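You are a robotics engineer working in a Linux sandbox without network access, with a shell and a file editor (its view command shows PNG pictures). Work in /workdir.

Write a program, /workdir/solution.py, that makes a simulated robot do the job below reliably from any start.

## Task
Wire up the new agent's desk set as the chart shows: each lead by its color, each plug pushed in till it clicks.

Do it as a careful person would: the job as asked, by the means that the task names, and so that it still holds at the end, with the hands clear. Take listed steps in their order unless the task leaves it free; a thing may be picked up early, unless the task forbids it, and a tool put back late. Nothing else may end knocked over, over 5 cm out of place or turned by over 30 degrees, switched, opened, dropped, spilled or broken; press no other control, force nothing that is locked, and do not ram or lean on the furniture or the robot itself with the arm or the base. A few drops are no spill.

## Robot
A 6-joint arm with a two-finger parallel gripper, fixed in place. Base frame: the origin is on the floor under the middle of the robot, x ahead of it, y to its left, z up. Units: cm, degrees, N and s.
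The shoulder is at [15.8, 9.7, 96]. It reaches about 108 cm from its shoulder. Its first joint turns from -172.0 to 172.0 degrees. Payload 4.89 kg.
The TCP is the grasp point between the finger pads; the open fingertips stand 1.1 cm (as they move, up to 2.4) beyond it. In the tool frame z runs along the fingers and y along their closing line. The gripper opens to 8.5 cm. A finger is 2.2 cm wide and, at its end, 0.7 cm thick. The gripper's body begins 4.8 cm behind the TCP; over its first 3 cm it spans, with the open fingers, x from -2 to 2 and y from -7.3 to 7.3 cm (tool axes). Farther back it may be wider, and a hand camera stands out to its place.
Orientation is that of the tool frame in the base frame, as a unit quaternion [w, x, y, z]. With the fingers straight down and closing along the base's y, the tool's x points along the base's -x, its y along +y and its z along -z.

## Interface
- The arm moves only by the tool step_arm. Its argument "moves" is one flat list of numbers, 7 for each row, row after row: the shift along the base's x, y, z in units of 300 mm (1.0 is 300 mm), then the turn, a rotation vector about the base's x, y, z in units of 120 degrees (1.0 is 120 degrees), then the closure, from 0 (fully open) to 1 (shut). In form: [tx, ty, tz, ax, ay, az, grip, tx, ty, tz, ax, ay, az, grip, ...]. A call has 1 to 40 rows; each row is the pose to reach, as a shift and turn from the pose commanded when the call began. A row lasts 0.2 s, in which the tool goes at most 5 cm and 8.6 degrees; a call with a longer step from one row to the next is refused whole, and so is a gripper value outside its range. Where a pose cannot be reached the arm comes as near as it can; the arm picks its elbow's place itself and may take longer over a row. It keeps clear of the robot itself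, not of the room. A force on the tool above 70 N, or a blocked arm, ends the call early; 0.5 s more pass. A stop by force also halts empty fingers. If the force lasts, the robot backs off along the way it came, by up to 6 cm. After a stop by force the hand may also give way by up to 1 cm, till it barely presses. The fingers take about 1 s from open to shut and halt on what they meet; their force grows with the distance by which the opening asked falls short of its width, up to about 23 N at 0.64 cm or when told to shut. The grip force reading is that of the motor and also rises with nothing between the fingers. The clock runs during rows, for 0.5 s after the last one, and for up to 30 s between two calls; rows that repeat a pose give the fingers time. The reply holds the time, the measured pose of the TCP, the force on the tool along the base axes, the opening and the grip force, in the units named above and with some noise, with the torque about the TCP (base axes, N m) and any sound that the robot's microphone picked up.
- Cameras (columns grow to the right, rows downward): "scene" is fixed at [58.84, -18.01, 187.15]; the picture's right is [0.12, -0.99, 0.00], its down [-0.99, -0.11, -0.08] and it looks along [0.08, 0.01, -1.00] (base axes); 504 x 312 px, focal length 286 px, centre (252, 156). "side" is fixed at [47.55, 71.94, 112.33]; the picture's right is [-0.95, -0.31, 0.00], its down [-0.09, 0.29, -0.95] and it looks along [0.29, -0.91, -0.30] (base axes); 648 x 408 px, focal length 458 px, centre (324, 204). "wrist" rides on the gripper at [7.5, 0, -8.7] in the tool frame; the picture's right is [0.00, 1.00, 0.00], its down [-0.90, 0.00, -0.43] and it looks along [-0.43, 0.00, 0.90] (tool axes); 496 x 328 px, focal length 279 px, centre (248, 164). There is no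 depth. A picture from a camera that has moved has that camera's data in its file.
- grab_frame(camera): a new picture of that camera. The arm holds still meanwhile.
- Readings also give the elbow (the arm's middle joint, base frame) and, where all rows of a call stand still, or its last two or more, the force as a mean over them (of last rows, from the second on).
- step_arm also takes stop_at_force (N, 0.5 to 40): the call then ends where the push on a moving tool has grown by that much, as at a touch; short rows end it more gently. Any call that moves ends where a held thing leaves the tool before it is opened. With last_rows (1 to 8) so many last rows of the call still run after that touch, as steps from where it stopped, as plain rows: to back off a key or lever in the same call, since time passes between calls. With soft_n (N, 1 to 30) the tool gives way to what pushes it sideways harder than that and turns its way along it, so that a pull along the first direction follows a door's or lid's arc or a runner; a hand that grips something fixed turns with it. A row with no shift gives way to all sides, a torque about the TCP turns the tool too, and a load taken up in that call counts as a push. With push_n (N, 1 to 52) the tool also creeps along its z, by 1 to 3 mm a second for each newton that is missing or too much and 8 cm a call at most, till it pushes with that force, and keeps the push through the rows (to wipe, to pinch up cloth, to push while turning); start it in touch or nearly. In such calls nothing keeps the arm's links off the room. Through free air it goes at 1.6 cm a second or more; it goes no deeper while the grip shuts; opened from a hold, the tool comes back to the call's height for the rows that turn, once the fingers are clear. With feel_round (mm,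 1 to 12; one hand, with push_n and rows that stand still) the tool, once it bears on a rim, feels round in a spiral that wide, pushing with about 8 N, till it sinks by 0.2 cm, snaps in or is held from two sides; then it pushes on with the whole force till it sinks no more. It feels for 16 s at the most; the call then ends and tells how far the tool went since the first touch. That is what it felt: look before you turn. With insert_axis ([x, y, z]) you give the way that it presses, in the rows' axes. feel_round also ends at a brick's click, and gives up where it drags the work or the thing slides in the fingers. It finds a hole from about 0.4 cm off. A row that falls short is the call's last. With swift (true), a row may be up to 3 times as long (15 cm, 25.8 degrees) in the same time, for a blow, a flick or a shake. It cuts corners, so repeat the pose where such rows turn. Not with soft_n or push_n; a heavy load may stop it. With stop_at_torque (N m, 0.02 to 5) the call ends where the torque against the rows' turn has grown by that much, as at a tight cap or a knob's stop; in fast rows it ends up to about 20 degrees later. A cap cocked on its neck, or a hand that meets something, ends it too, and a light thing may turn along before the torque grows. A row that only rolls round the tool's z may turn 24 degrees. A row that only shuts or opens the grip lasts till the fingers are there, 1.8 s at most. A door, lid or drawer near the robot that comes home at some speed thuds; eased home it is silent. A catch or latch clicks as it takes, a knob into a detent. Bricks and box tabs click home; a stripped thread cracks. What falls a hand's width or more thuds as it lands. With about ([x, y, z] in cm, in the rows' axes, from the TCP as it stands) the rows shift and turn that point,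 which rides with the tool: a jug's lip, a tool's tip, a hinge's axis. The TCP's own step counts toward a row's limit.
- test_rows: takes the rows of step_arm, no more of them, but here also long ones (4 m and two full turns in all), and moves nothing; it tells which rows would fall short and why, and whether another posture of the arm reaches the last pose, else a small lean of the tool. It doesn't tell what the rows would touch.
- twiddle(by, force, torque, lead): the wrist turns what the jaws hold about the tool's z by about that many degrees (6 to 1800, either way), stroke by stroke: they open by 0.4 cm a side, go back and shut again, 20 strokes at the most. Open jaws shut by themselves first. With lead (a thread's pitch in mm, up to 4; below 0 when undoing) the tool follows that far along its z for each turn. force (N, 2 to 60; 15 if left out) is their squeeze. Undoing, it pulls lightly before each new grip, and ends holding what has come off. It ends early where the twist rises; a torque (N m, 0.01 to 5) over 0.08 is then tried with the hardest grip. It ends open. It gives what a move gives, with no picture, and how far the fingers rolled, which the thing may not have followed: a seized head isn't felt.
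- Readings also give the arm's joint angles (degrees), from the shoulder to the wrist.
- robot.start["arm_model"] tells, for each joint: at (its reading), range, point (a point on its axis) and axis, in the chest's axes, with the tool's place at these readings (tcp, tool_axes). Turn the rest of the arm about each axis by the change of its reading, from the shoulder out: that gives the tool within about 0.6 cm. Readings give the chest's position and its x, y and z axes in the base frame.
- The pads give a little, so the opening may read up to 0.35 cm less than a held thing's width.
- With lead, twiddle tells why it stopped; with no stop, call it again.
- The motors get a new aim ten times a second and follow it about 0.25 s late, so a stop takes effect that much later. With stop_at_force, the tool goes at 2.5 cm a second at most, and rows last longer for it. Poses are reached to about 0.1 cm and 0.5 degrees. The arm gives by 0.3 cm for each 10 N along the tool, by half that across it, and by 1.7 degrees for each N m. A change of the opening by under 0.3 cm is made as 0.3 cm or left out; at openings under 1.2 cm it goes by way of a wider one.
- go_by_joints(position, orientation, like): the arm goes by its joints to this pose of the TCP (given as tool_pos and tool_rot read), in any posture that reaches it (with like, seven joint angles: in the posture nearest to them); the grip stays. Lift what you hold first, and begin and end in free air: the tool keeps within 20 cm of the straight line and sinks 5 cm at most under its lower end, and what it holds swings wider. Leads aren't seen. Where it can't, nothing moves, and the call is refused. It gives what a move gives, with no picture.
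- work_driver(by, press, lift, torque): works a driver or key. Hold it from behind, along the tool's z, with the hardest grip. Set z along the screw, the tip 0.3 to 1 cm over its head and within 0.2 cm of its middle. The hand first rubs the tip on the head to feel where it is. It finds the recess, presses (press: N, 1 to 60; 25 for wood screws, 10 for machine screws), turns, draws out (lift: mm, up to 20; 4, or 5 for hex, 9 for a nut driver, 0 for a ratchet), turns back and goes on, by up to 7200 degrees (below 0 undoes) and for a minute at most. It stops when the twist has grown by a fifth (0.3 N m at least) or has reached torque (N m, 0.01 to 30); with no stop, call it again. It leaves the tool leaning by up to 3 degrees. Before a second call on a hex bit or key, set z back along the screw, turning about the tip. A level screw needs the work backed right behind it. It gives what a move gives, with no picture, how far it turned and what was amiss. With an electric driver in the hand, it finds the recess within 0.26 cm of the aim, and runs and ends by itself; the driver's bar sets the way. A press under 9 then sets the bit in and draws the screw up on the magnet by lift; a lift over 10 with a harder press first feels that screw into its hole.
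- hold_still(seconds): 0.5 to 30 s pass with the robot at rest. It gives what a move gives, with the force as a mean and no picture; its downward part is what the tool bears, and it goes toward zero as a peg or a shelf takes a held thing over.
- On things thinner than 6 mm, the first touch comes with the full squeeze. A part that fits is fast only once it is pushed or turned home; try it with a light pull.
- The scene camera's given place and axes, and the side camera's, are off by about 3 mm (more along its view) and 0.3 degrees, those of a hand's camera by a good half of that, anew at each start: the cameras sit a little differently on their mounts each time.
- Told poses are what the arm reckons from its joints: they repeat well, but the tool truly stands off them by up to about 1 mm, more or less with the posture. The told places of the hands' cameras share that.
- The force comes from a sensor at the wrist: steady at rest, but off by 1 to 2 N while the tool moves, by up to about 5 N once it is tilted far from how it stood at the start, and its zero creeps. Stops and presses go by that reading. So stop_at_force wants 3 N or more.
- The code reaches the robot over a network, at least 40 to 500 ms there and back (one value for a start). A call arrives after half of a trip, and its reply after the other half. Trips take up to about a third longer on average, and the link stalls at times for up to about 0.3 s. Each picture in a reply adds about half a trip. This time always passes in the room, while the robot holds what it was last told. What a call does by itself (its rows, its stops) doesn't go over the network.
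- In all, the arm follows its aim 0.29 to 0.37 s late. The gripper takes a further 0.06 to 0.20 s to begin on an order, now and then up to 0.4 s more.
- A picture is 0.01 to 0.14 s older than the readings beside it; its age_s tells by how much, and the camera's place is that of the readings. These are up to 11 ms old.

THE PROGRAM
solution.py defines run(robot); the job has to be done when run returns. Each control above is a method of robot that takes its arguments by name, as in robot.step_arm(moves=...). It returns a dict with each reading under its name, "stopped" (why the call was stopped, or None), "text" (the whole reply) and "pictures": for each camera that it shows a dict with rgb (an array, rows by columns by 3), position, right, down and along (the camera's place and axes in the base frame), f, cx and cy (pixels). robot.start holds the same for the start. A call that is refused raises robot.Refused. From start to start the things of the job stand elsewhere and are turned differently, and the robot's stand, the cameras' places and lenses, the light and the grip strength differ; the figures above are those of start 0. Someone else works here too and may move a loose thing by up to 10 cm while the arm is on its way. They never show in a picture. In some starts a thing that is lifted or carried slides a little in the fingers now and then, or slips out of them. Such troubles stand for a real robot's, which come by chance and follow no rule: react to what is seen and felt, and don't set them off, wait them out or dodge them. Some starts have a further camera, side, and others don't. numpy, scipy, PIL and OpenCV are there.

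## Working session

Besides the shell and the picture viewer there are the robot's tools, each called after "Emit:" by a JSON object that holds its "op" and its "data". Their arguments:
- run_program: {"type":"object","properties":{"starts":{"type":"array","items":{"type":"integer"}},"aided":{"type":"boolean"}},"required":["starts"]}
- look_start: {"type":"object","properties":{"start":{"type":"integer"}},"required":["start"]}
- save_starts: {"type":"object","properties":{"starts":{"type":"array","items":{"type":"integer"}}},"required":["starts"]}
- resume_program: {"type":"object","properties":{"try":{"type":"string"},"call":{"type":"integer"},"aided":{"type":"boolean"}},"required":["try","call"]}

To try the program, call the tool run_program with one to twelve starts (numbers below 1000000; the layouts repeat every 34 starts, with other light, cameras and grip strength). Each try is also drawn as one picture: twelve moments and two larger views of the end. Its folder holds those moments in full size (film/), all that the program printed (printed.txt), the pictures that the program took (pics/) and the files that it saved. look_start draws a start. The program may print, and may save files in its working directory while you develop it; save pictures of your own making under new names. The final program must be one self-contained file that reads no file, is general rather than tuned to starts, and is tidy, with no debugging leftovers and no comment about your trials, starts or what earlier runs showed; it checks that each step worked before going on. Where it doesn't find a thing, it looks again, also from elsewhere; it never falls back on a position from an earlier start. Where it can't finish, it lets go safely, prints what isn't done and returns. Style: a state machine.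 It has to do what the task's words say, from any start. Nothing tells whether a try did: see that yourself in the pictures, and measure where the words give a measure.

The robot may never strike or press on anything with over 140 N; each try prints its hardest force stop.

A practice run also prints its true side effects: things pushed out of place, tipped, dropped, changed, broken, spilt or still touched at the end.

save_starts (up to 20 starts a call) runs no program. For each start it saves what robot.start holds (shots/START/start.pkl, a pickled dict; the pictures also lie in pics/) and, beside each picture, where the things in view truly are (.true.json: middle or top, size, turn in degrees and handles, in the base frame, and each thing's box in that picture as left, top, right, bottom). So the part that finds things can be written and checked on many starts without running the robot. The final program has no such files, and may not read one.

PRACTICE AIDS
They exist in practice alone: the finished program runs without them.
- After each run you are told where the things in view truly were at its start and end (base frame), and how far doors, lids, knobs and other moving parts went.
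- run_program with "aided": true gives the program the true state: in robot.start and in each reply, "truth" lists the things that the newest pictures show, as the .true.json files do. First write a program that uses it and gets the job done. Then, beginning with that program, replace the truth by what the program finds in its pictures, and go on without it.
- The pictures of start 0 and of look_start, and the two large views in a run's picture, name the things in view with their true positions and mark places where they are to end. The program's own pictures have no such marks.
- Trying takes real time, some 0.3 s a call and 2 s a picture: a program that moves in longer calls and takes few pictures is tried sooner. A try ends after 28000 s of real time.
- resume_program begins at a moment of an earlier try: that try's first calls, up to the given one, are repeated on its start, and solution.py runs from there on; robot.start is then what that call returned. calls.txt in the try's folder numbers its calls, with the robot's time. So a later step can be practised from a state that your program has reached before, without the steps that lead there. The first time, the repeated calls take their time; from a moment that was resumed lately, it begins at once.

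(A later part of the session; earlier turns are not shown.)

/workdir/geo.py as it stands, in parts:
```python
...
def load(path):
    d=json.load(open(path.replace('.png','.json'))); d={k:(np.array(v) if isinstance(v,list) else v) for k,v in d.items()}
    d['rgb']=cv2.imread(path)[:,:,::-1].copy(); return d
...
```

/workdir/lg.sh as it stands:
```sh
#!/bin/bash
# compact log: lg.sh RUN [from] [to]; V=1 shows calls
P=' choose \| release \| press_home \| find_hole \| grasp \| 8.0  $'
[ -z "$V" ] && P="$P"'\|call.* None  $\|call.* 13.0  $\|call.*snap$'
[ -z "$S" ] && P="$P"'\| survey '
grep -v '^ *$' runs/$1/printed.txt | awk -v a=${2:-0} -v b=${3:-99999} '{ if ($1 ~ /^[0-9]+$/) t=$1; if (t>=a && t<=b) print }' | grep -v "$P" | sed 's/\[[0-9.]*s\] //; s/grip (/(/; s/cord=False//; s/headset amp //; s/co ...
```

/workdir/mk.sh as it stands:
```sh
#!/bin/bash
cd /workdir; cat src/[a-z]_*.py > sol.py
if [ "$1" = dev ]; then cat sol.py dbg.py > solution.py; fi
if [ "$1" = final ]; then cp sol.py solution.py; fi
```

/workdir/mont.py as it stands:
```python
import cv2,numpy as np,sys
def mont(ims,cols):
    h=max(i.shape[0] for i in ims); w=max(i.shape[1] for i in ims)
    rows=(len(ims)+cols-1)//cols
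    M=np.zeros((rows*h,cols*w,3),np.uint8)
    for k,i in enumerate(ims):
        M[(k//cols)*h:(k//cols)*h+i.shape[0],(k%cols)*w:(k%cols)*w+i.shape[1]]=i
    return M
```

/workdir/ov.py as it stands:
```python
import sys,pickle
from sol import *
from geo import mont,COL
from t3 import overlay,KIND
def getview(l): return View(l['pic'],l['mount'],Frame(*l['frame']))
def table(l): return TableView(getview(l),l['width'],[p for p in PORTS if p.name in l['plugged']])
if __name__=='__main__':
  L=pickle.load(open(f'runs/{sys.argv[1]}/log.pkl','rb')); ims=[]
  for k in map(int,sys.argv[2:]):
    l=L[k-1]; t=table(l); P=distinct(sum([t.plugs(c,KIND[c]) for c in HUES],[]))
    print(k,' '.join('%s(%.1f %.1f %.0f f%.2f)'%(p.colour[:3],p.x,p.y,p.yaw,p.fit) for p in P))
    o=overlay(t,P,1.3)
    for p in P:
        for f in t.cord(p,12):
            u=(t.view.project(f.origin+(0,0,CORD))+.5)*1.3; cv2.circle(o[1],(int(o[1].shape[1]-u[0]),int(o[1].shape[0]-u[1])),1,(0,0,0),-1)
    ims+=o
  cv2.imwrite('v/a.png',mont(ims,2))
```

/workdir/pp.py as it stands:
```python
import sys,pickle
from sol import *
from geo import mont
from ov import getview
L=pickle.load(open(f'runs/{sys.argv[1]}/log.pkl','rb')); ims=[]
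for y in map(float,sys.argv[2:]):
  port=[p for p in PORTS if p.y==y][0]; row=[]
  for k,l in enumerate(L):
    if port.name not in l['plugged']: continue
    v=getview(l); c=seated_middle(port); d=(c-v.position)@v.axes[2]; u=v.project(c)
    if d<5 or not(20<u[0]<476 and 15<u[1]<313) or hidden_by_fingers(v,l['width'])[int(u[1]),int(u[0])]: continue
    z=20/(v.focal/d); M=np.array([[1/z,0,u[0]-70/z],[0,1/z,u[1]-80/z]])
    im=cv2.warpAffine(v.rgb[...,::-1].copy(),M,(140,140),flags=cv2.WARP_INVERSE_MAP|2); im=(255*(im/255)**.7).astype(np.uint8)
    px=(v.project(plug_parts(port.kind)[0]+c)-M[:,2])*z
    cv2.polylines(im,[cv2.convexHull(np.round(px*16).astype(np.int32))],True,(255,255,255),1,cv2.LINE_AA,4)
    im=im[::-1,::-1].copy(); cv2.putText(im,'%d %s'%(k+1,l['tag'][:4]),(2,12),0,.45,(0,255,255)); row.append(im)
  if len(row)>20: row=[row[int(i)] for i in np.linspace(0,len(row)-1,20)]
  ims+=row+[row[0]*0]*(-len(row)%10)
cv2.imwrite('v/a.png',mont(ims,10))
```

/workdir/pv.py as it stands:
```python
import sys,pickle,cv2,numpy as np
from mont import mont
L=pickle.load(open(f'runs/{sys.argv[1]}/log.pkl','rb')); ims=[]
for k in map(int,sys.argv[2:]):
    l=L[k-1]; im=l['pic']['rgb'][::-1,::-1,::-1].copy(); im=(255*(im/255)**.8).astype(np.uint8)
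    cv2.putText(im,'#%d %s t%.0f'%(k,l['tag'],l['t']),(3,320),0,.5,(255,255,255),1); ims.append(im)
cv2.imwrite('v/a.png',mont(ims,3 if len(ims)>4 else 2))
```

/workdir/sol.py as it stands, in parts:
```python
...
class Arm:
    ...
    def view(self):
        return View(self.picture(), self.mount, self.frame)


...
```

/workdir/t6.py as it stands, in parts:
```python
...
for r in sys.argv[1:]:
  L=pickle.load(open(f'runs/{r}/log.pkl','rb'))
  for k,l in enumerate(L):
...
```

View /workdir/runs/008_start0/film.png

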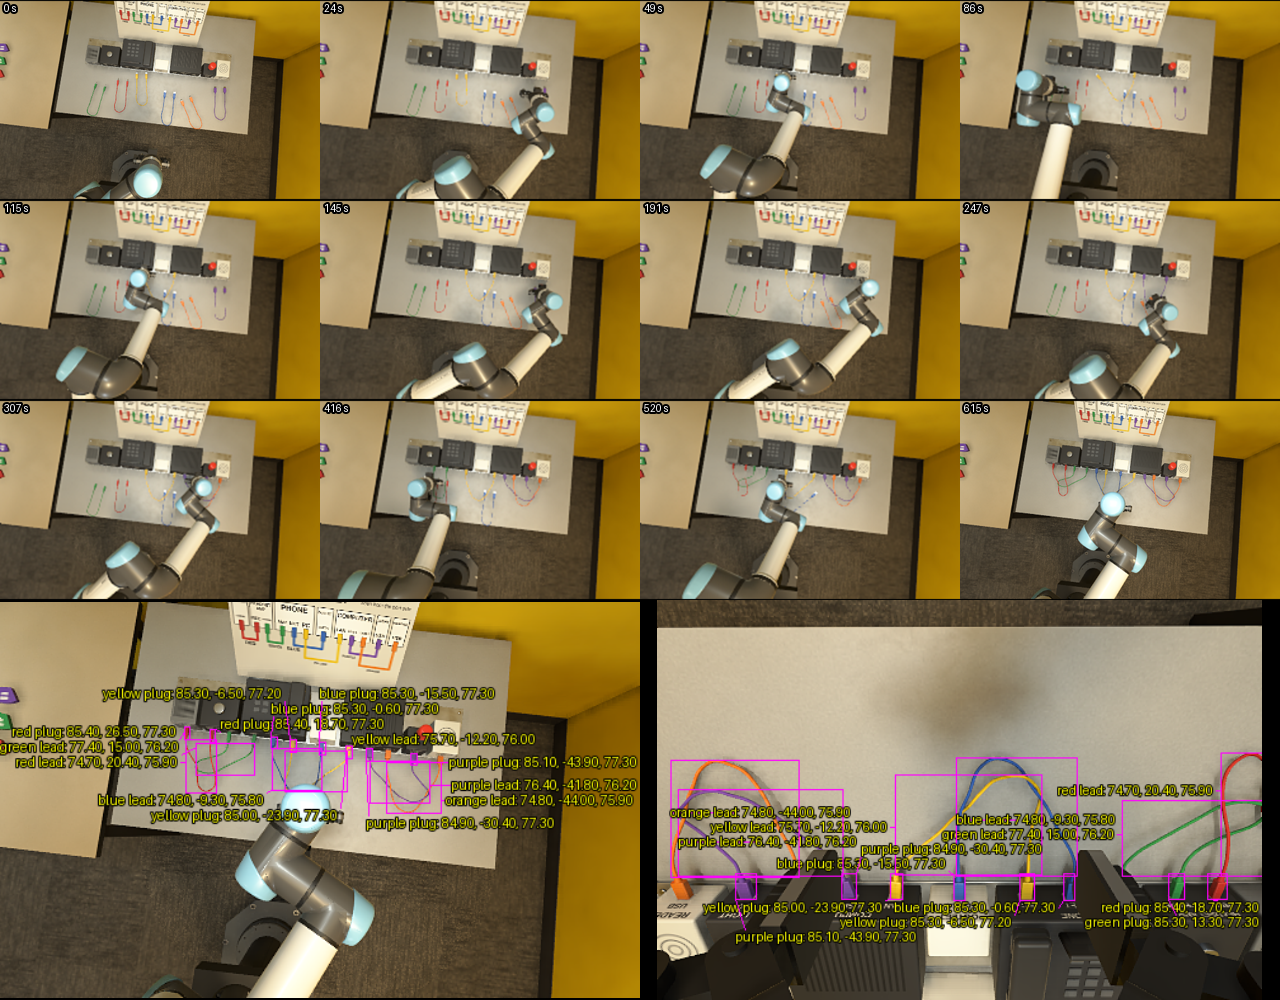

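```bash
cd /workdir && ls shots | tr '\n' ' '; ls shots/0 shots/0/pics; python - <<'E'
import json,glob
d=json.load(open(glob.glob('shots/0/pics/*scene*.true.json')[0]))
print(json.dumps(d)[:1800])
E
```

```text
0 1 10 11 12 13 14 15 16 17 18 19 2 20 21 22 23 24 25 26 27 28 29 3 30 31 32 33 4 5 6 7 8 9 shots/0:
pics
start.pkl

shots/0/pics:
000_scene.json
000_scene.png
000_scene.true.json
000_side.json
000_side.png
000_side.true.json
000_wrist.json
000_wrist.png
000_wrist.true.json
{"time_s": 0.0, "things": [{"name": "red lead", "centre": [66.0, 7.6, 74.3], "corners": [[59.8, 5.2, 74.2], [74.9, 4.7, 74.5], [74.8, 10.7, 74.5], [59.1, 9.7, 74.2]], "top_z": 74.6, "box": [180, 134, 200, 176]}, {"name": "red plug", "centre": [77.1, 10.7, 74.5], "size": [1.1, 1.1, 5.1], "yaw": -89.0, "tilt": 90, "foot_top_z": [74.0, 75.1], "box": [184, 121, 188, 134]}, {"name": "red plug", "centre": [77.2, 4.7, 74.5], "size": [1.1, 1.1, 5.1], "yaw": -89.0, "tilt": 90, "foot_top_z": [74.0, 75.1], "box": [199, 123, 202, 136]}, {"name": "green lead", "centre": [61.8, 23.3, 74.3], "corners": [[70.0, 18.8, 74.5], [71.0, 24.7, 74.5], [55.9, 26.9, 74.2], [55.0, 21.8, 74.2]], "top_z": 74.6, "box": [137, 139, 163, 181]}, {"name": "green plug", "centre": [73.3, 24.3, 74.5], "size": [1.1, 1.1, 5.1], "yaw": -100.0, "tilt": 90, "foot_top_z": [74.0, 75.1], "box": [148, 127, 153, 139]}, {"name": "green plug", "centre": [72.3, 18.4, 74.5], "size": [1.1, 1.1, 5.1], "yaw": -100.0, "tilt": 90, "foot_top_z": [74.0, 75.1], "box": [162, 132, 167, 144]}, {"name": "blue lead", "centre": [61.6, -22.4, 74.3], "corners": [[54.6, -24.7, 74.2], [70.4, -25.5, 74.6], [70.5, -19.5, 74.6], [54.7, -20.6, 74.2]], "top_z": 74.7, "box": [254, 153, 274, 197]}, {"name": "blue plug", "centre": [72.8, -19.5, 74.6], "size": [1.5, 1.3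, 5.0], "yaw": -90.0, "tilt": 90, "foot_top_z": [74.0, 75.3], "box": [257, 141, 262, 154]}, {"name": "blue plug", "centre": [72.7, -25.5, 74.6], "size": [1.5, 1.3, 5.0], "yaw": -90.0, "tilt": 90, "foot_top_z": [74.0, 75.3], "box": [272, 143, 277, 155]}, {"name": "yellow lead", "centre": [71.7, -5.1, 74.3], "corners": [[65.2, -8.2, 74.2], [80.8, -6.9, 74.6], [80.1, -0.9, 74.6], [65.2, -3.6, 74.2]], "top_z": 74.7, "box": [214, 124, 233, 165]}, {"name": "yellow plug", "centre": [82.3, 
```

```bash
cd /workdir && python - <<'E'
import json,glob,pickle,numpy as np
for s in range(34):
    d=json.load(open(f'shots/{s}/pics/000_scene.true.json'))
    T=d['things']
    if s==0: print(sorted({t['name'] for t in T}))
    row=[]
    for c in('green','red','yellow','blue','orange','purple'):
        P=[t for t in T if t['name']==c+' plug']; L=[t for t in T if t['name']==c+' lead']
        if P: row.append('%s %5.1f,%5.1f/%4.0f/%4.0f'%(c[:3],np.mean([p['centre'][0] for p in P]),np.mean([p['centre'][1] for p in P]),P[0]['yaw']+90,min(q[0] for q in L[0]['corners']) if L else 0))
        elif L: row.append('%s L%5.1f,%5.1f'%(c[:3],max(q[0] for q in L[0]['corners'])+2.2,L[0]['centre'][1]))
    print(s,' | '.join(row))
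E
```

```text
['blue lead', 'blue plug', 'green lead', 'green plug', 'orange lead', 'purple lead', 'purple plug', 'red lead', 'red plug', 'yellow lead', 'yellow plug']
0 gre  72.8, 21.4/ -10/  55 | red  77.2,  7.7/   1/  59 | yel  82.7, -3.6/   8/  65 | blu  72.8,-22.5/   0/  55 | ora L 72.0,-39.0 | pur  79.5,-53.6/   5/  62
1 gre  72.5,  3.3/  20/  55 | red  73.1, -6.5/   2/  55 | yel  65.0,-16.7/  33/  49 | blu  59.5,-28.4/  20/  42 | ora L 67.3,-34.3 | pur  57.3,-55.9/  34/  42
2 gre  73.0, 17.4/ -29/  56 | red  73.0,  0.2/ -14/  56 | yel  74.7,-17.3/  36/  59 | blu  65.8,-26.5/  13/  48 | ora L 71.9,-36.9 | pur  64.8,-53.1/  30/  49
3 gre  72.7,  2.5/   8/  55 | red  70.5,-18.2/   4/  52 | yel  73.2,-31.2/  -4/  55 | blu  67.8,-41.4/  16/  50 | ora L 69.3,-53.7 | pur  62.3,-64.3/  29/  46
4 gre  66.6,  7.2/ -25/  50 | red  70.8, -8.4/  18/  53 | yel  67.2,-13.3/  32/  51 | blu  66.6,-26.5/  17/  49 | ora L 67.0,-47.9 | pur  68.4,-55.9/  26/  52
5 gre  60.0,  6.2/ -26/  43 | red  56.2,-12.4/  -8/  39 | yel  66.4,-16.4/ -16/  48 | blu  63.2,-31.8/ -10/  45 | ora L 57.0,-45.0 | pur  63.2,-62.7/  -3/  45
6 gre  57.9,  8.0/   3/  40 | red  60.6, -6.7/   5/  42 | yel  64.8,-23.9/   5/  47 | blu  61.9,-34.8/ -12/  44 | ora L 60.5,-46.3 | pur  62.9,-67.4/ -26/  46
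7 gre  59.5, 23.8/  32/  43 | red  56.2, -3.2/ -14/  39 | yel  65.0, -8.1/   8/  48 | blu  64.2,-21.2/ -35/  48 | ora L 67.6,-30.2 | pur  61.4,-45.7/  24/  45
8 gre  64.3,  5.2/  -6/  46 | red  60.0,-16.1/ -32/  44 | yel  66.3,-25.0/  -5/  48 | blu  63.8,-37.7/ -34/  47 | ora L 64.5,-44.4 | pur  68.2,-68.2/  -4/  50
9 gre  64.7,  5.3/  -1/  47 | red  68.1, -8.1/  15/  50 | yel  66.8,-24.4/  -7/  49 | blu  67.5,-35.4/  30/  51 | ora L 68.0,-54.3 | pur  69.8,-67.6/  17/  53
10 gre  68.0, 24.6/ -25/  51 | red  69.8,  4.4/  21/  52 | yel  67.2, -7.6/  -9/  49 | blu  62.7,-17.6/  11/  45 | ora L 67.9,-41.5 | pur  68.4,-49.6/  33/  53
11 gre  74.7,  7.7/ -17/  57 | red  71.8, -6.9/  -1/  54 | yel  70.8,-17.6/  29/  55 | blu  65.0,-25.9/  25/  48 | ora L 75.7,-39.0 | pur  62.8,-53.3/  -5/  45
12 gre  55.7, -2.4/ -28/  39 | red  66.3,-10.4/   7/  48 | yel  66.2,-21.5/  29/  50 | blu  66.0,-40.3/   9/  48 | ora L 64.6,-52.0 | pur  66.7,-69.2/ -12/  49
13 gre  76.5, 22.2/  27/  60 | red  72.0,  1.8/  20/  54 | yel  78.8,-14.1/  -2/  61 | blu  75.5,-25.5/   0/  57 | ora L 72.5,-33.2 | pur  67.6,-48.4/ -17/  50
14 gre  57.2,  8.2/ -25/  40 | red  69.3, -1.9/  20/  52 | yel  71.0,-16.4/  26/  54 | blu  68.4,-27.1/ -42/  54 | ora L 68.2,-48.5 | pur  62.0,-55.1/  36/  47
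15 gre  65.7,  7.8/   7/  48 | red  71.8, -0.5/ -40/  55 | yel  63.8,-22.2/ -15/  46 | blu  62.5,-36.5/  24/  45 | ora L 66.1,-52.4 | pur  72.0,-57.8/ -31/  54
16 gre  76.3, 13.4/  10/  58 | red  72.0,  3.1/  11/  54 | yel  77.6,-10.8/  -9/  60 | blu  74.9,-23.6/ -25/  57 | ora L 75.6,-44.0 | pur  77.9,-50.7/  -9/  60
17 gre  72.7,  1.5/  -3/  55 | red  62.0,-11.3/  14/  44 | yel  72.5,-18.1/   8/  55 | blu  67.4,-32.3/  -3/  49 | ora L 68.1,-45.7 | pur  65.3,-63.1/  37/  50
18 gre  69.8, 25.0/  27/  53 | red  73.4,  8.4/   3/  55 | yel  77.1,-18.3/  27/  60 | blu  68.0,-18.8/   6/  50 | ora L 77.1,-38.2 | pur  63.3,-42.9/ -29/  47
19 gre  52.2,  2.4/  -8/  34 | red  67.3,-13.2/   8/  50 | yel  63.5,-24.6/  16/  46 | blu  55.5,-32.9/  -8/  37 | ora L 66.1,-57.6 | pur  52.5,-52.7/   5/  35
20 gre  64.2,  8.0/ -31/  48 | red  64.0,-15.7/   8/  46 | yel  67.1,-31.1/   8/  49 | blu  55.9,-38.6/   9/  38 | ora L 65.9,-56.5 | pur  54.6,-56.9/  -2/  37
21 gre  61.6,  5.8/ -15/  44 | red  72.8,  0.9/  -2/  55 | yel  67.5, -8.8/ -25/  50 | blu  71.8,-25.2/ -29/  55 | ora L 66.2,-42.5 | pur  69.7,-50.9/  34/  54
22 gre  59.8,  6.4/ -20/  42 | red  72.4,  3.4/  18/  55 | yel  68.8, -9.4/  16/  52 | blu  64.7,-22.4/ -25/  47 | ora L 65.6,-36.2 | pur  69.6,-58.9/  -7/  52
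23 gre  67.8, -2.8/ -17/  50 | red  77.1,-13.1/  -4/  60 | yel  75.5,-26.2/  18/  58 | blu  75.7,-37.5/  25/  59 | ora L 73.0,-52.3 | pur  63.0,-57.4/ -20/  46
24 gre  75.7, 25.1/ -33/  60 | red  75.5, 10.1/ -11/  58 | yel  74.5, -2.2/  19/  57 | blu  65.9,-16.6/  23/  49 | ora L 76.5,-34.5 | pur  71.4,-51.5/ -13/  54
25 gre  59.5, -2.6/   6/  42 | red  69.4,-10.8/  16/  52 | yel  65.3,-24.0/   3/  48 | blu  59.0,-30.3/  10/  41 | ora L 68.4,-39.7 | pur  62.5,-67.2/ -11/  45
26 gre  71.2,  7.5/   0/  54 | red  74.4, -3.5/  17/  56 | yel  71.2,-19.2/  -1/  53 | blu  75.9,-37.0/ -28/  59 | ora L 68.7,-51.4 | pur  75.4,-61.8/   1/  58
27 gre  62.7, 24.2/ -10/  45 | red  65.0,  8.8/  -1/  47 | yel  65.3, -3.8/ -22/  48 | blu  71.1,-16.6/  -1/  52 | ora L 71.8,-22.7 | pur  64.9,-44.3/  21/  48
28 gre  72.6, 17.1/ -37/  57 | red  76.9, -3.8/ -23/  60 | yel  70.0,-20.7/ -30/  53 | blu  75.3,-33.2/ -31/  58 | ora L 62.7,-44.5 | pur  67.2,-60.1/  26/  51
29 gre  66.0,  9.4/ -24/  49 | red  66.8, -1.5/  25/  50 | yel  67.3,-14.1/  23/  50 | blu  55.4,-23.8/   8/  37 | ora L 66.7,-36.3 | pur  62.4,-49.0/ -25/  45
30 gre  71.7, 14.7/  15/  54 | red  71.0, -4.3/ -14/  54 | yel  71.6,-19.3/  30/  54 | blu  61.5,-25.6/ -17/  44 | ora L 68.1,-31.5 | pur  68.0,-49.8/ -19/  50
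31 gre  58.3,  0.1/  10/  40 | red  71.2, -5.6/  15/  53 | yel  71.8,-16.5/  -4/  54 | blu  63.0,-27.2/  -5/  44 | ora L 67.3,-47.6 | pur  57.2,-54.7/  31/  41
32 gre  71.8, 12.0/ -21/  54 | red  72.2,  1.6/  10/  54 | yel  67.2,-15.1/  16/  50 | blu  69.5,-25.8/  39/  54 | ora L 72.9,-39.8 | pur  59.3,-56.0/ -19/  42
33 gre  70.1, 14.6/   7/  52 | red  78.1, -2.3/   7/  60 | yel  78.2,-15.4/  -3/  60 | blu  75.7,-29.3/ -14/  57 | ora L 64.9,-31.2 | pur  70.5,-56.1/  29/  54
```

```bash
cd /workdir && python - <<'E'
import cv2,numpy as np
from mont import mont
ims=[]
for s in (19,14,12,9):
    im=cv2.imread(f'shots/{s}/pics/000_scene.png'); im=cv2.resize(im[20:250,60:440],None,fx=1.7,fy=1.7,interpolation=cv2.INTER_CUBIC); cv2.putText(im,str(s),(3,20),0,.7,(255,255,255),2); ims.append(im)
cv2.imwrite('v/a.png',mont(ims,2))
E
```

```text
(no output)
```

View /workdir/v/a.png

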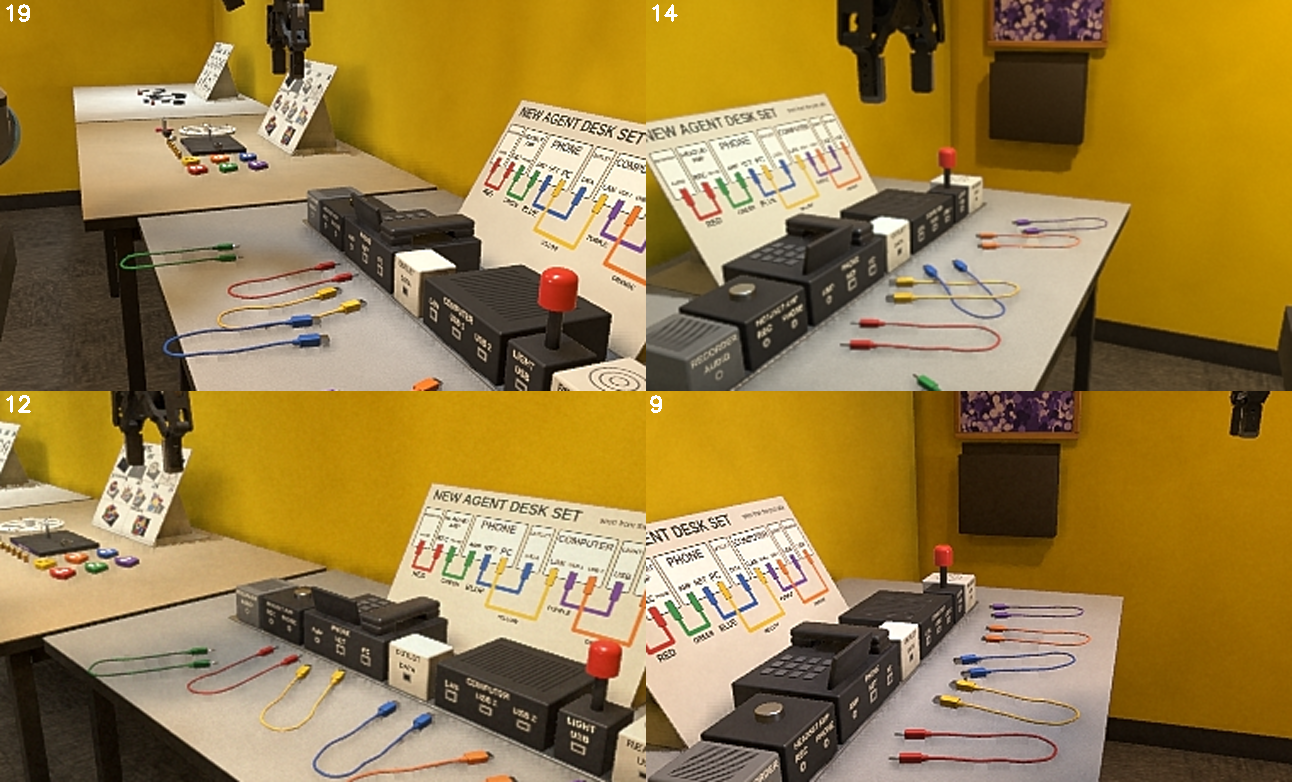

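```bash
cd /workdir && python pp.py 008_start0 -8.5 -14.5; V=1 ./lg.sh 008_start0 39 230 | head -70
```

```text
39 #11 inspect yel(-3.6 9.0 8 f0.93) -> LAN (-4.39 8.84 2.76 8.11 18.00)  open 2.7 cost 0.0
fingers 0.0 at z 0.06 -> z 0.08 w 1.52
axial y=-8.5 0.00 fit 0.95
61 #12 carry  w 1.52
call (-2.94 -8.53 5.38) F (-3.97 -0.24 -0.62) w 1.47 13.0  
call (-2.23 -8.53 5.38) F (-10.53 -0.61 1.22) w 1.47 15.83  snap
call (-2.24 -8.53 5.37) F (-4.80 -0.80 0.20) w 1.47 None  
91 #16 inspect yel(-4.6 13.8 48 f0.91) -> phone PC (-5.15 13.22 2.76 47.82 18.00)  open 2.7 cost 0.0
fingers 0.0 at z 0.12 -> z 0.13 w 1.52
axial y=9.1 -0.05 fit 0.94
108 #17 carry  w 1.52
call (-2.89 9.00 5.39) F (-3.09 -0.64 -2.08) w 1.52 13.0  
call (-2.18 9.00 5.40) F (-11.28 -1.14 -0.17) w 1.52 16.21  snap
call (-2.19 8.99 5.38) F (-2.20 0.20 -1.80) w 1.47 None  
138 #21 inspect pur(-7.3 -35.0 5 f0.93) -> USB 1 (-8.17 -35.10 2.76 5.48 18.00)  open 2.9 cost 0.0
fingers 0.0 at z 0.12 -> z 0.11 w 1.72
axial y=-14.5 0.10 fit 0.97
160 #22 carry  w 1.72
call (-2.75 -14.58 5.57) F (-10.58 1.27 -0.83) w 1.72 13.0  
call (-2.24 -14.57 5.57) F (-15.69 2.30 -0.98) w 1.67 9.01 stop row 7 snap
call (-2.42 -14.56 5.55) F (6.50 0.70 -2.00) w 1.67 None  
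191 #26 inspect pur(-7.0 -39.3 -58 f0.93) -> light USB (-7.47 -38.54 2.76 -57.88 18.00)  open 2.9 cost 0.0
fingers 0.0 at z 0.04 -> z 0.06 w 1.72
axial y=-28.2 -0.05 fit 0.97
210 #27 carry  w 1.67
call (-2.79 -28.34 5.50) F (-10.47 2.73 -1.92) w 1.67 13.0  
call (-2.26 -28.36 5.52) F (-13.20 3.36 -0.87) w 1.67 9.62  snap
call (-2.28 -28.35 5.50) F (-4.70 1.00 -3.10) w 1.67 None  
```

View /workdir/v/a.png

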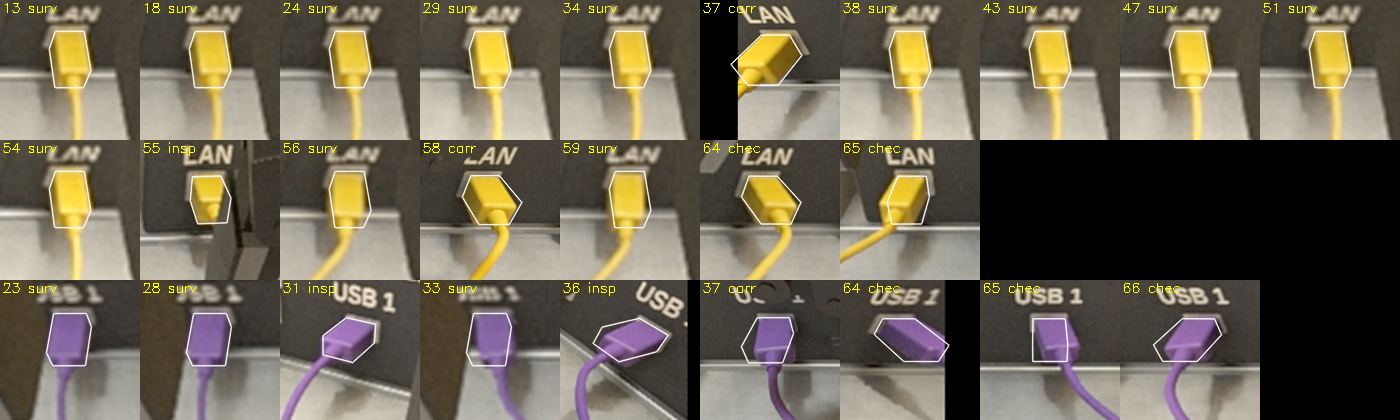

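```bash
cd /workdir && python pv.py 008_start0 31 32 36 37 55 57
```

```text
(no output)
```

View /workdir/v/a.png

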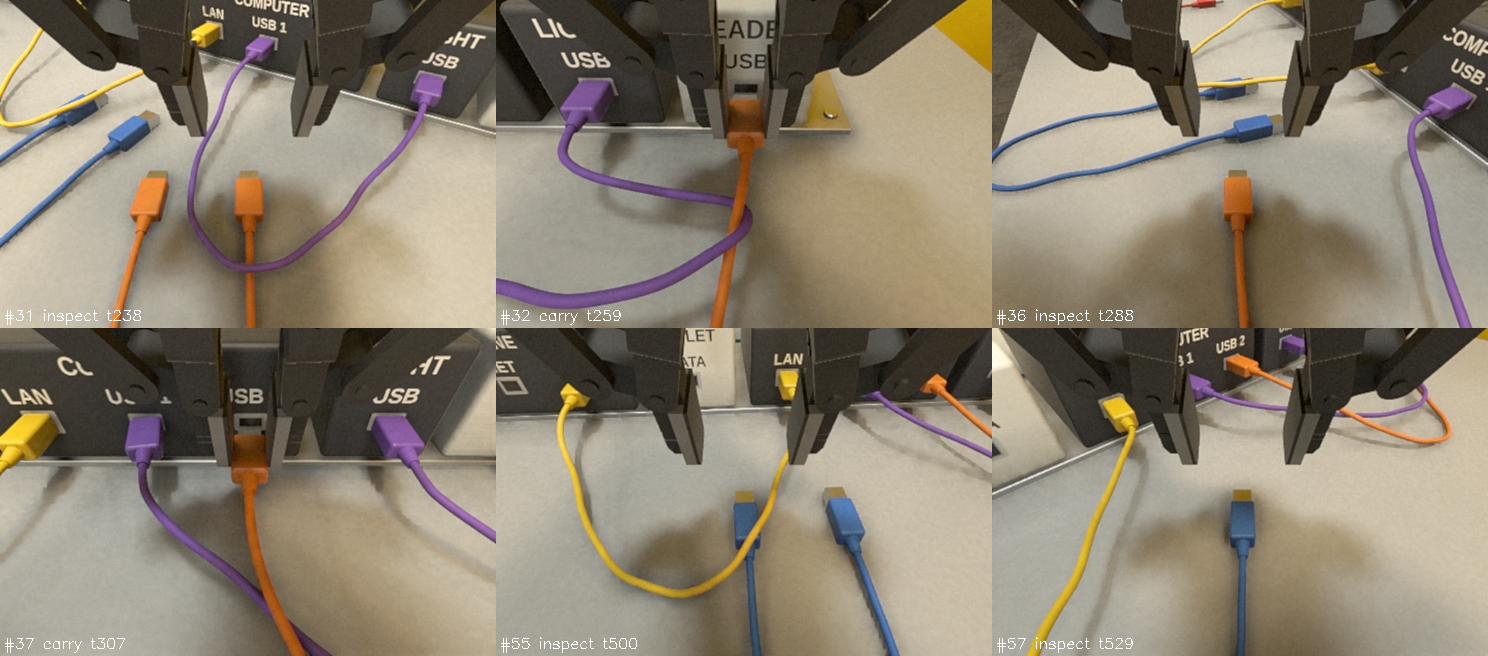

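```bash
cd /workdir && cat > cl.py <<'E'
import sys,pickle
from sol import *
from geo import mont
from ov import table
ims=[]
for a in sys.argv[1:]:
    r,k=a.split(':'); l=pickle.load(open(f'runs/{r}/log.pkl','rb'))[int(k)-1]; t=table(l)
    im=t.view.rgb[...,::-1].copy(); m=np.repeat((255*t.anything**.5).astype(np.uint8)[...,None],3,2)
    ims+=[cv2.resize(x[::-1,::-1],None,fx=.7,fy=.7,interpolation=cv2.INTER_AREA) for x in (im,m)]
cv2.imwrite('v/a.png',mont(ims,4))
E
./mk.sh; python cl.py 008_start0:36 008_start0:44 008_start0:60 008_start1:67 008_start1:77 008_start1:99; cat t3.py
```

```text
import time
from sol import *
from geo import load,pickle,mont,COL
from colstat import truth
KIND=dict(red=AUDIO,green=AUDIO,blue=NETWORK,yellow=NETWORK,purple=USB,orange=USB)
def overlay(tv,plugs,z=2):
    im=tv.view.rgb[:,:,::-1].copy(); lab=np.full_like(im,255); lab[tv.shown<.5]=160
    for c,s in tv.shares.items(): lab=(lab*(1-s[...,None])+np.array(COL[c])*s[...,None]).astype(np.uint8)
    out=[]
    for i in (im,lab):
        i=cv2.resize(i,None,fx=z,fy=z,interpolation=cv2.INTER_CUBIC)
        for p in plugs:
            for part in plug_parts(p.kind):
                px=(tv.view.project(Frame((p.x,p.y,p.kind.height/2),p.yaw).to_base(part))+.5)*z-.5
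                cv2.polylines(i,[cv2.convexHull(np.round(px*16).astype(np.int32))],True,(0,0,0),1,cv2.LINE_AA,4)
        out.append(i[::-1,::-1].copy())
    return out
if __name__=='__main__':
  O={1:(76.6,-25.53),8:(71.6,-35.53),15:(76.6,-30.53),20:(71.6,-35.53),24:(81.6,-15.53),31:(76.6,-25.53)}
  ims=[];E=[]
  for s,o in O.items():
    L=[l['pic'] for l in pickle.load(open(f'runs/006_start{s}/log.pkl','rb'))]
    m=measure_mount([View(p) for p in L[:2]]); D=Frame(o+(74.03,),0); tr=truth(s)
    print(s,read_chart(View(L[1],m,D)),read_chart(View(L[0],m,D)) is None)
    for k,p in enumerate(L[2:5]):
        t=time.time(); tv=TableView(View(p,m,D),8.5,[]); P=sum([tv.plugs(c,KIND[c]) for c in HUES],[]); t=time.time()-t
        txt=[]
        for q in P:
            b=D.to_base([q.x,q.y,0]); c,y=min([(c,y) for kk,c,y in tr if kk==q.colour],key=lambda a:np.linalg.norm(a[0][:2]-b[:2]))
            e=(b-c)@turn(y)
            if q.colour!='orange': E.append((e[0],e[1],q.yaw-y))
            txt.append('%s%.2f'%(q.colour[0],q.fit)+('(%.1f %.1f %d)'%(e[0],e[1],q.yaw-y) if q.colour!='orange' and (np.hypot(*e[:2])>.25 or abs(q.yaw-y)>5) else ''))
        print('  %.1fs'%t,' '.join(txt))
        if (s,k) in[(1,1),(20,2),(31,1)]: ims+=overlay(tv,P,1.8)
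  E=np.array(E); print(np.median(E,0),np.median(abs(E-np.median(E,0)),0)*1.5)
  cv2.imwrite('v/a.png',mont(ims,2))
```

View /workdir/v/a.png

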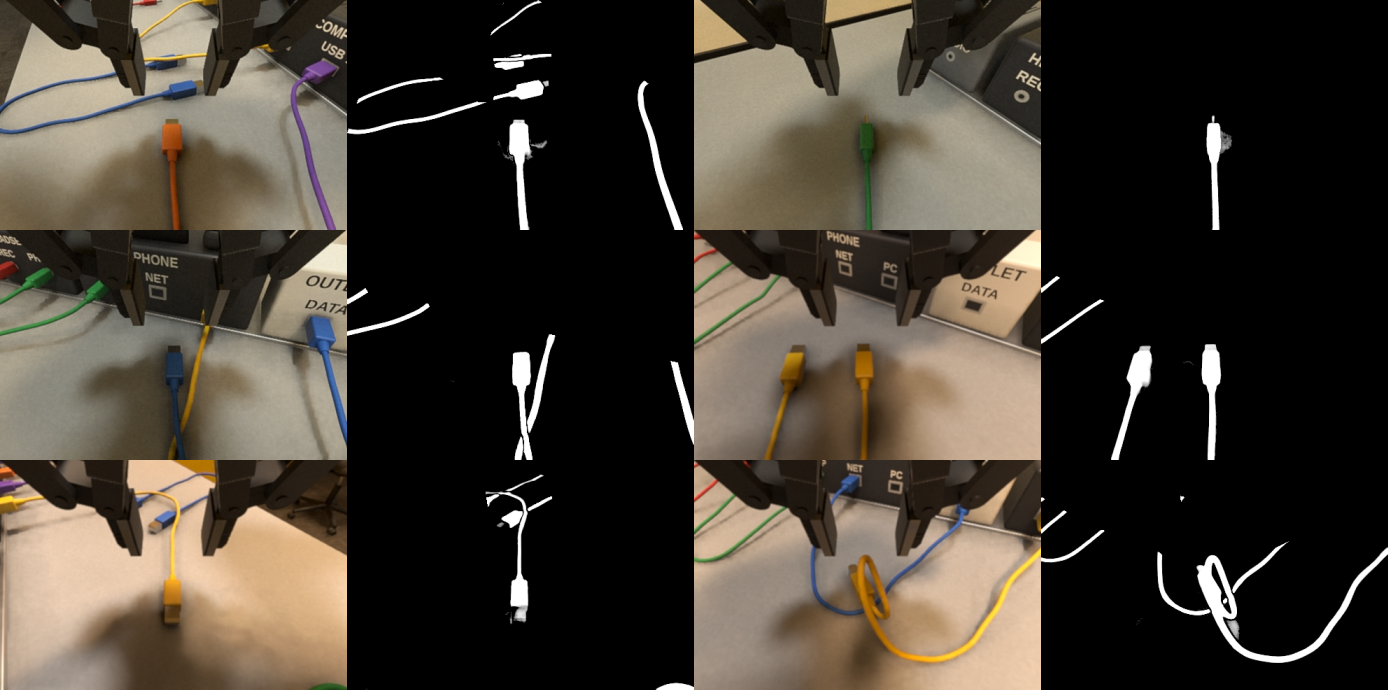

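```bash
cd /workdir && grep -n "REC" runs/008_start1/printed.txt | cut -c1-150; awk '/-> headset amp REC/{c=1} c{print; n++} n>26{exit}' runs/008_start1/printed.txt | cut -c1-170; python - <<'E'
import pickle
s=pickle.load(open('/workdir/shots/0/start.pkl','rb')); print([k for k in s])
E
grep -m3 -n "snap\|pop" runs/008_start8/calls.txt | cut -c1-300
```

```text
96:312 #46 choose [0.4s] red(-4.3 17.9 -55 f0.81) -> headset amp REC grip (-7.76 22.95 2.60 -55.20 6.00) cord=True open 1.6 cost 4.8
97:316 #47 inspect [0.4s] red(-4.4 17.8 -56 f0.77) -> headset amp REC grip (-6.94 21.69 2.60 -56.28 6.00) cord=True open 1.6 cost 4.5
121:397 #55 choose [0.4s] red(-4.3 18.0 -56 f0.84) -> headset amp REC grip (-8.10 23.42 2.60 -50.85 6.00) cord=True open 1.6 cost 4.9
122:401 #56 inspect [0.5s] red(-4.3 17.8 -57 f0.74) -> headset amp REC grip (-8.07 23.25 2.72 -51.99 18.00) cord=True open 1.6 cost 5.2
127:433 #58 inspect [0.7s] red(-11.2 16.9 -37 f0.90) -> headset amp REC grip (-14.58 19.25 2.60 -31.77 6.00) cord=True open 1.6 cost 4.4
132:458 #59 inspect [0.3s] red(-14.0 17.9 0 f0.90) -> headset amp REC grip (-14.62 19.21 2.59 -31.84 5.65) cord=True open 1.6 cost 4.4
134:463 #61 choose [0.4s] red(-17.1 16.4 -52 f0.83) -> headset amp REC grip (-17.60 17.04 2.76 -51.62 18.00) cord=False open 2.3 cost 0.0
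135:467 #62 inspect [0.4s] red(-17.1 16.3 -53 f0.90) -> headset amp REC grip (-17.60 16.97 2.76 -52.51 18.00) cord=False open 2.3 cost 0.0
293:SUMMARY t=908 plugged 11 {'inspect': 28, 'grasp': 24, 'draw_out': 4, 'carry': 13, 'find_hole': 11, 'press_home': 11, 'lay_down': 6, 'recover': 0} 
312 #46 choose [0.4s] red(-4.3 17.9 -55 f0.81) -> headset amp REC grip (-7.76 22.95 2.60 -55.20 6.00) cord=True open 1.6 cost 4.8
316 #47 inspect [0.4s] red(-4.4 17.8 -56 f0.77) -> headset amp REC grip (-6.94 21.69 2.60 -56.28 6.00) cord=True open 1.6 cost 4.5
      call (-6.88 21.65 2.86) F (0.80 -0.80 2.50) w 1.64 4.0 stopped in row 8: the force on the tool changed by as much as was aske 
      fingers 2.4 at z 0.33 -> z 0.29 w 2.44 F (0.98 -0.27 2.25)
326 #47 grasp [0.0s] tipz 0.08 w 2.44 FAILED
335 #50 survey [1.3s] red(-4.3 18.0 -55 f0.83) yel(-10.0 6.3 31 f0.88) yel(-13.3 11.3 33 f0.86) blu(-18.4 -0.0 20 f0.86) blu(-16.2 -6.1 23 f0.81) pur(-16.5 -33.2 -31 f0.8
335 #50 choose [0.4s] pur(-16.5 -33.2 -31 f0.86) -> light USB grip (-20.18 -30.43 2.60 -56.36 6.00) cord=True open 1.6 cost 4.7
338 #51 inspect [0.3s] pur(-16.6 -33.3 -32 f0.92) -> light USB grip (-20.37 -29.52 2.60 -76.89 6.00) cord=True open 1.6 cost 4.7
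      fingers 0.0 at z 0.11 -> z 0.05 w 0.36 F (-0.19 -0.20 0.67)
347 #51 grasp [0.0s] tipz 0.05 w 0.36 
350 #51 draw_out [0.0s] 
362 #51 lay_down [0.5s] 
365 #52 inspect [0.4s] pur(-13.0 -29.4 -15 f0.91) -> light USB grip (-13.79 -29.22 2.76 -14.55 18.00) cord=False open 2.9 cost 0.0
      fingers 0.0 at z 0.14 -> z 0.14 w 1.68 F (-0.19 -0.86 0.20)
373 #52 grasp [0.0s] tipz 0.14 w 1.68 
      axial y=-28.3 0.00 fit 0.94
380 #53 carry [0.2s] seat (-2.33 -28.30 5.63 0.00 18.18) w 1.68
      call (-3.70 -28.28 5.68) F (-0.60 -0.60 -0.50) w 1.68 8.0  
      call (-2.72 -28.35 5.62) F (-9.70 0.15 -1.82) w 1.68 13.0  
385 #53 find_hole [0.0s] 
      call (-2.20 -28.33 5.61) F (-13.14 0.82 -0.95) w 1.68 9.900099996954545  snap
      call (-2.21 -28.32 5.59) F (-3.40 -2.90 -2.20) w 1.68 None  
388 #53 press_home [0.0s] 
391 #53 release [0.0s] 
397 #55 survey [0.9s] red(-4.3 18.0 -56 f0.84) yel(-10.0 6.2 31 f0.86) yel(-13.3 11.3 33 f0.85) blu(-18.3 -0.1 19 f0.87) blu(-16.2 -6.2 20 f0.81)
397 #55 choose [0.4s] red(-4.3 18.0 -56 f0.84) -> headset amp REC grip (-8.10 23.42 2.60 -50.85 6.00) cord=True open 1.6 cost 4.9
401 #56 inspect [0.5s] red(-4.3 17.8 -57 f0.74) -> headset amp REC grip (-8.07 23.25 2.72 -51.99 18.00) cord=True open 1.6 cost 5.2
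['stopped', 'text', 'time_s', 'tool_pos', 'tool_rot', 'force', 'torque', 'grip_width', 'grasp_force', 'joint angles', 'elbow', 'chest position', 'chest axes', 'pictures', 'arm_model']
```

```bash
cd /workdir && sed -n '136,156p' runs/008_start1/printed.txt | cut -c1-150; python pv.py 008_start1 47 62 63 56
```

```text
      fingers 0.0 at z 0.11 -> z 0.10 w 1.08 F (-0.32 -0.66 0.08)
475 #62 grasp [0.0s] tipz 0.10 w 1.08 
      axial y=34.2 0.20 fit 0.92
487 #63 carry [0.2s] seat (-2.34 34.20 5.54 0.00 18.01) w 1.08
      call (-4.37 34.18 5.54) F (-0.80 -0.30 -0.40) w 1.08 8.0  
      call (-2.98 34.15 5.52) F (-3.48 -1.15 -0.43) w 1.08 13.0  
492 #63 find_hole [0.0s] 
      call (-2.70 34.18 5.54) F (-2.40 -0.20 -1.00) w 1.08 16.31988678542099 stopped in row 8: the force on the tool changed by as much as was aske 
      call (-2.63 34.16 5.54) F (-1.50 -0.40 -0.30) w 1.08 22.40001333635855 stopped in row 8: the force on the tool changed by as much as was aske 
      call (-2.59 34.17 5.57) F (-5.50 -0.30 1.70) w 1.08 28.299986684051643 stopped in row 9: the force on the tool changed by as much as was aske 
      call (-2.51 34.19 5.59) F (-32.72 -2.51 6.95) w 1.08 29.30000004170779  
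      call (-2.54 34.18 5.55) F (-8.80 -0.60 -0.40) w 1.08 None  
      call (-2.85 34.17 5.58) F (-3.80 -0.60 1.40) w 1.08 16.0 stopped in row 5: the force on the tool changed by as much as was aske 
504 #63 press_home [0.0s] 
507 #63 release [0.0s] 
510 #64 survey [0.3s] yel(-10.0 6.3 32 f0.88) yel(-13.2 11.3 33 f0.87) blu(-18.3 -0.1 20 f0.87) blu(-16.2 -6.1 23 f0.81)
510 #64 choose [0.3s] yel(-10.0 6.3 32 f0.88) -> computer LAN grip (-10.70 5.81 2.76 31.55 18.00) cord=False open 2.7 cost 0.0
523 #67 inspect [0.9s] yel(-10.0 6.2 -148 f0.79) -> computer LAN grip (-10.70 5.81 2.76 31.55 18.00) cord=False open 2.7 cost 0.0
526 #68 survey [0.3s] yel(-10.0 6.2 32 f0.88) yel(-13.2 11.3 33 f0.86) blu(-18.3 -0.1 19 f0.87) blu(-16.2 -6.1 21 f0.82)
526 #68 choose [0.3s] yel(-10.0 6.2 32 f0.88) -> computer LAN grip (-10.72 5.79 2.76 31.52 18.00) cord=False open 2.7 cost 0.0
539 #71 inspect [0.9s] yel(-10.0 6.3 -147 f0.79) -> computer LAN grip (-10.72 5.79 2.76 31.52 18.00) cord=False open 2.7 cost 0.0
```

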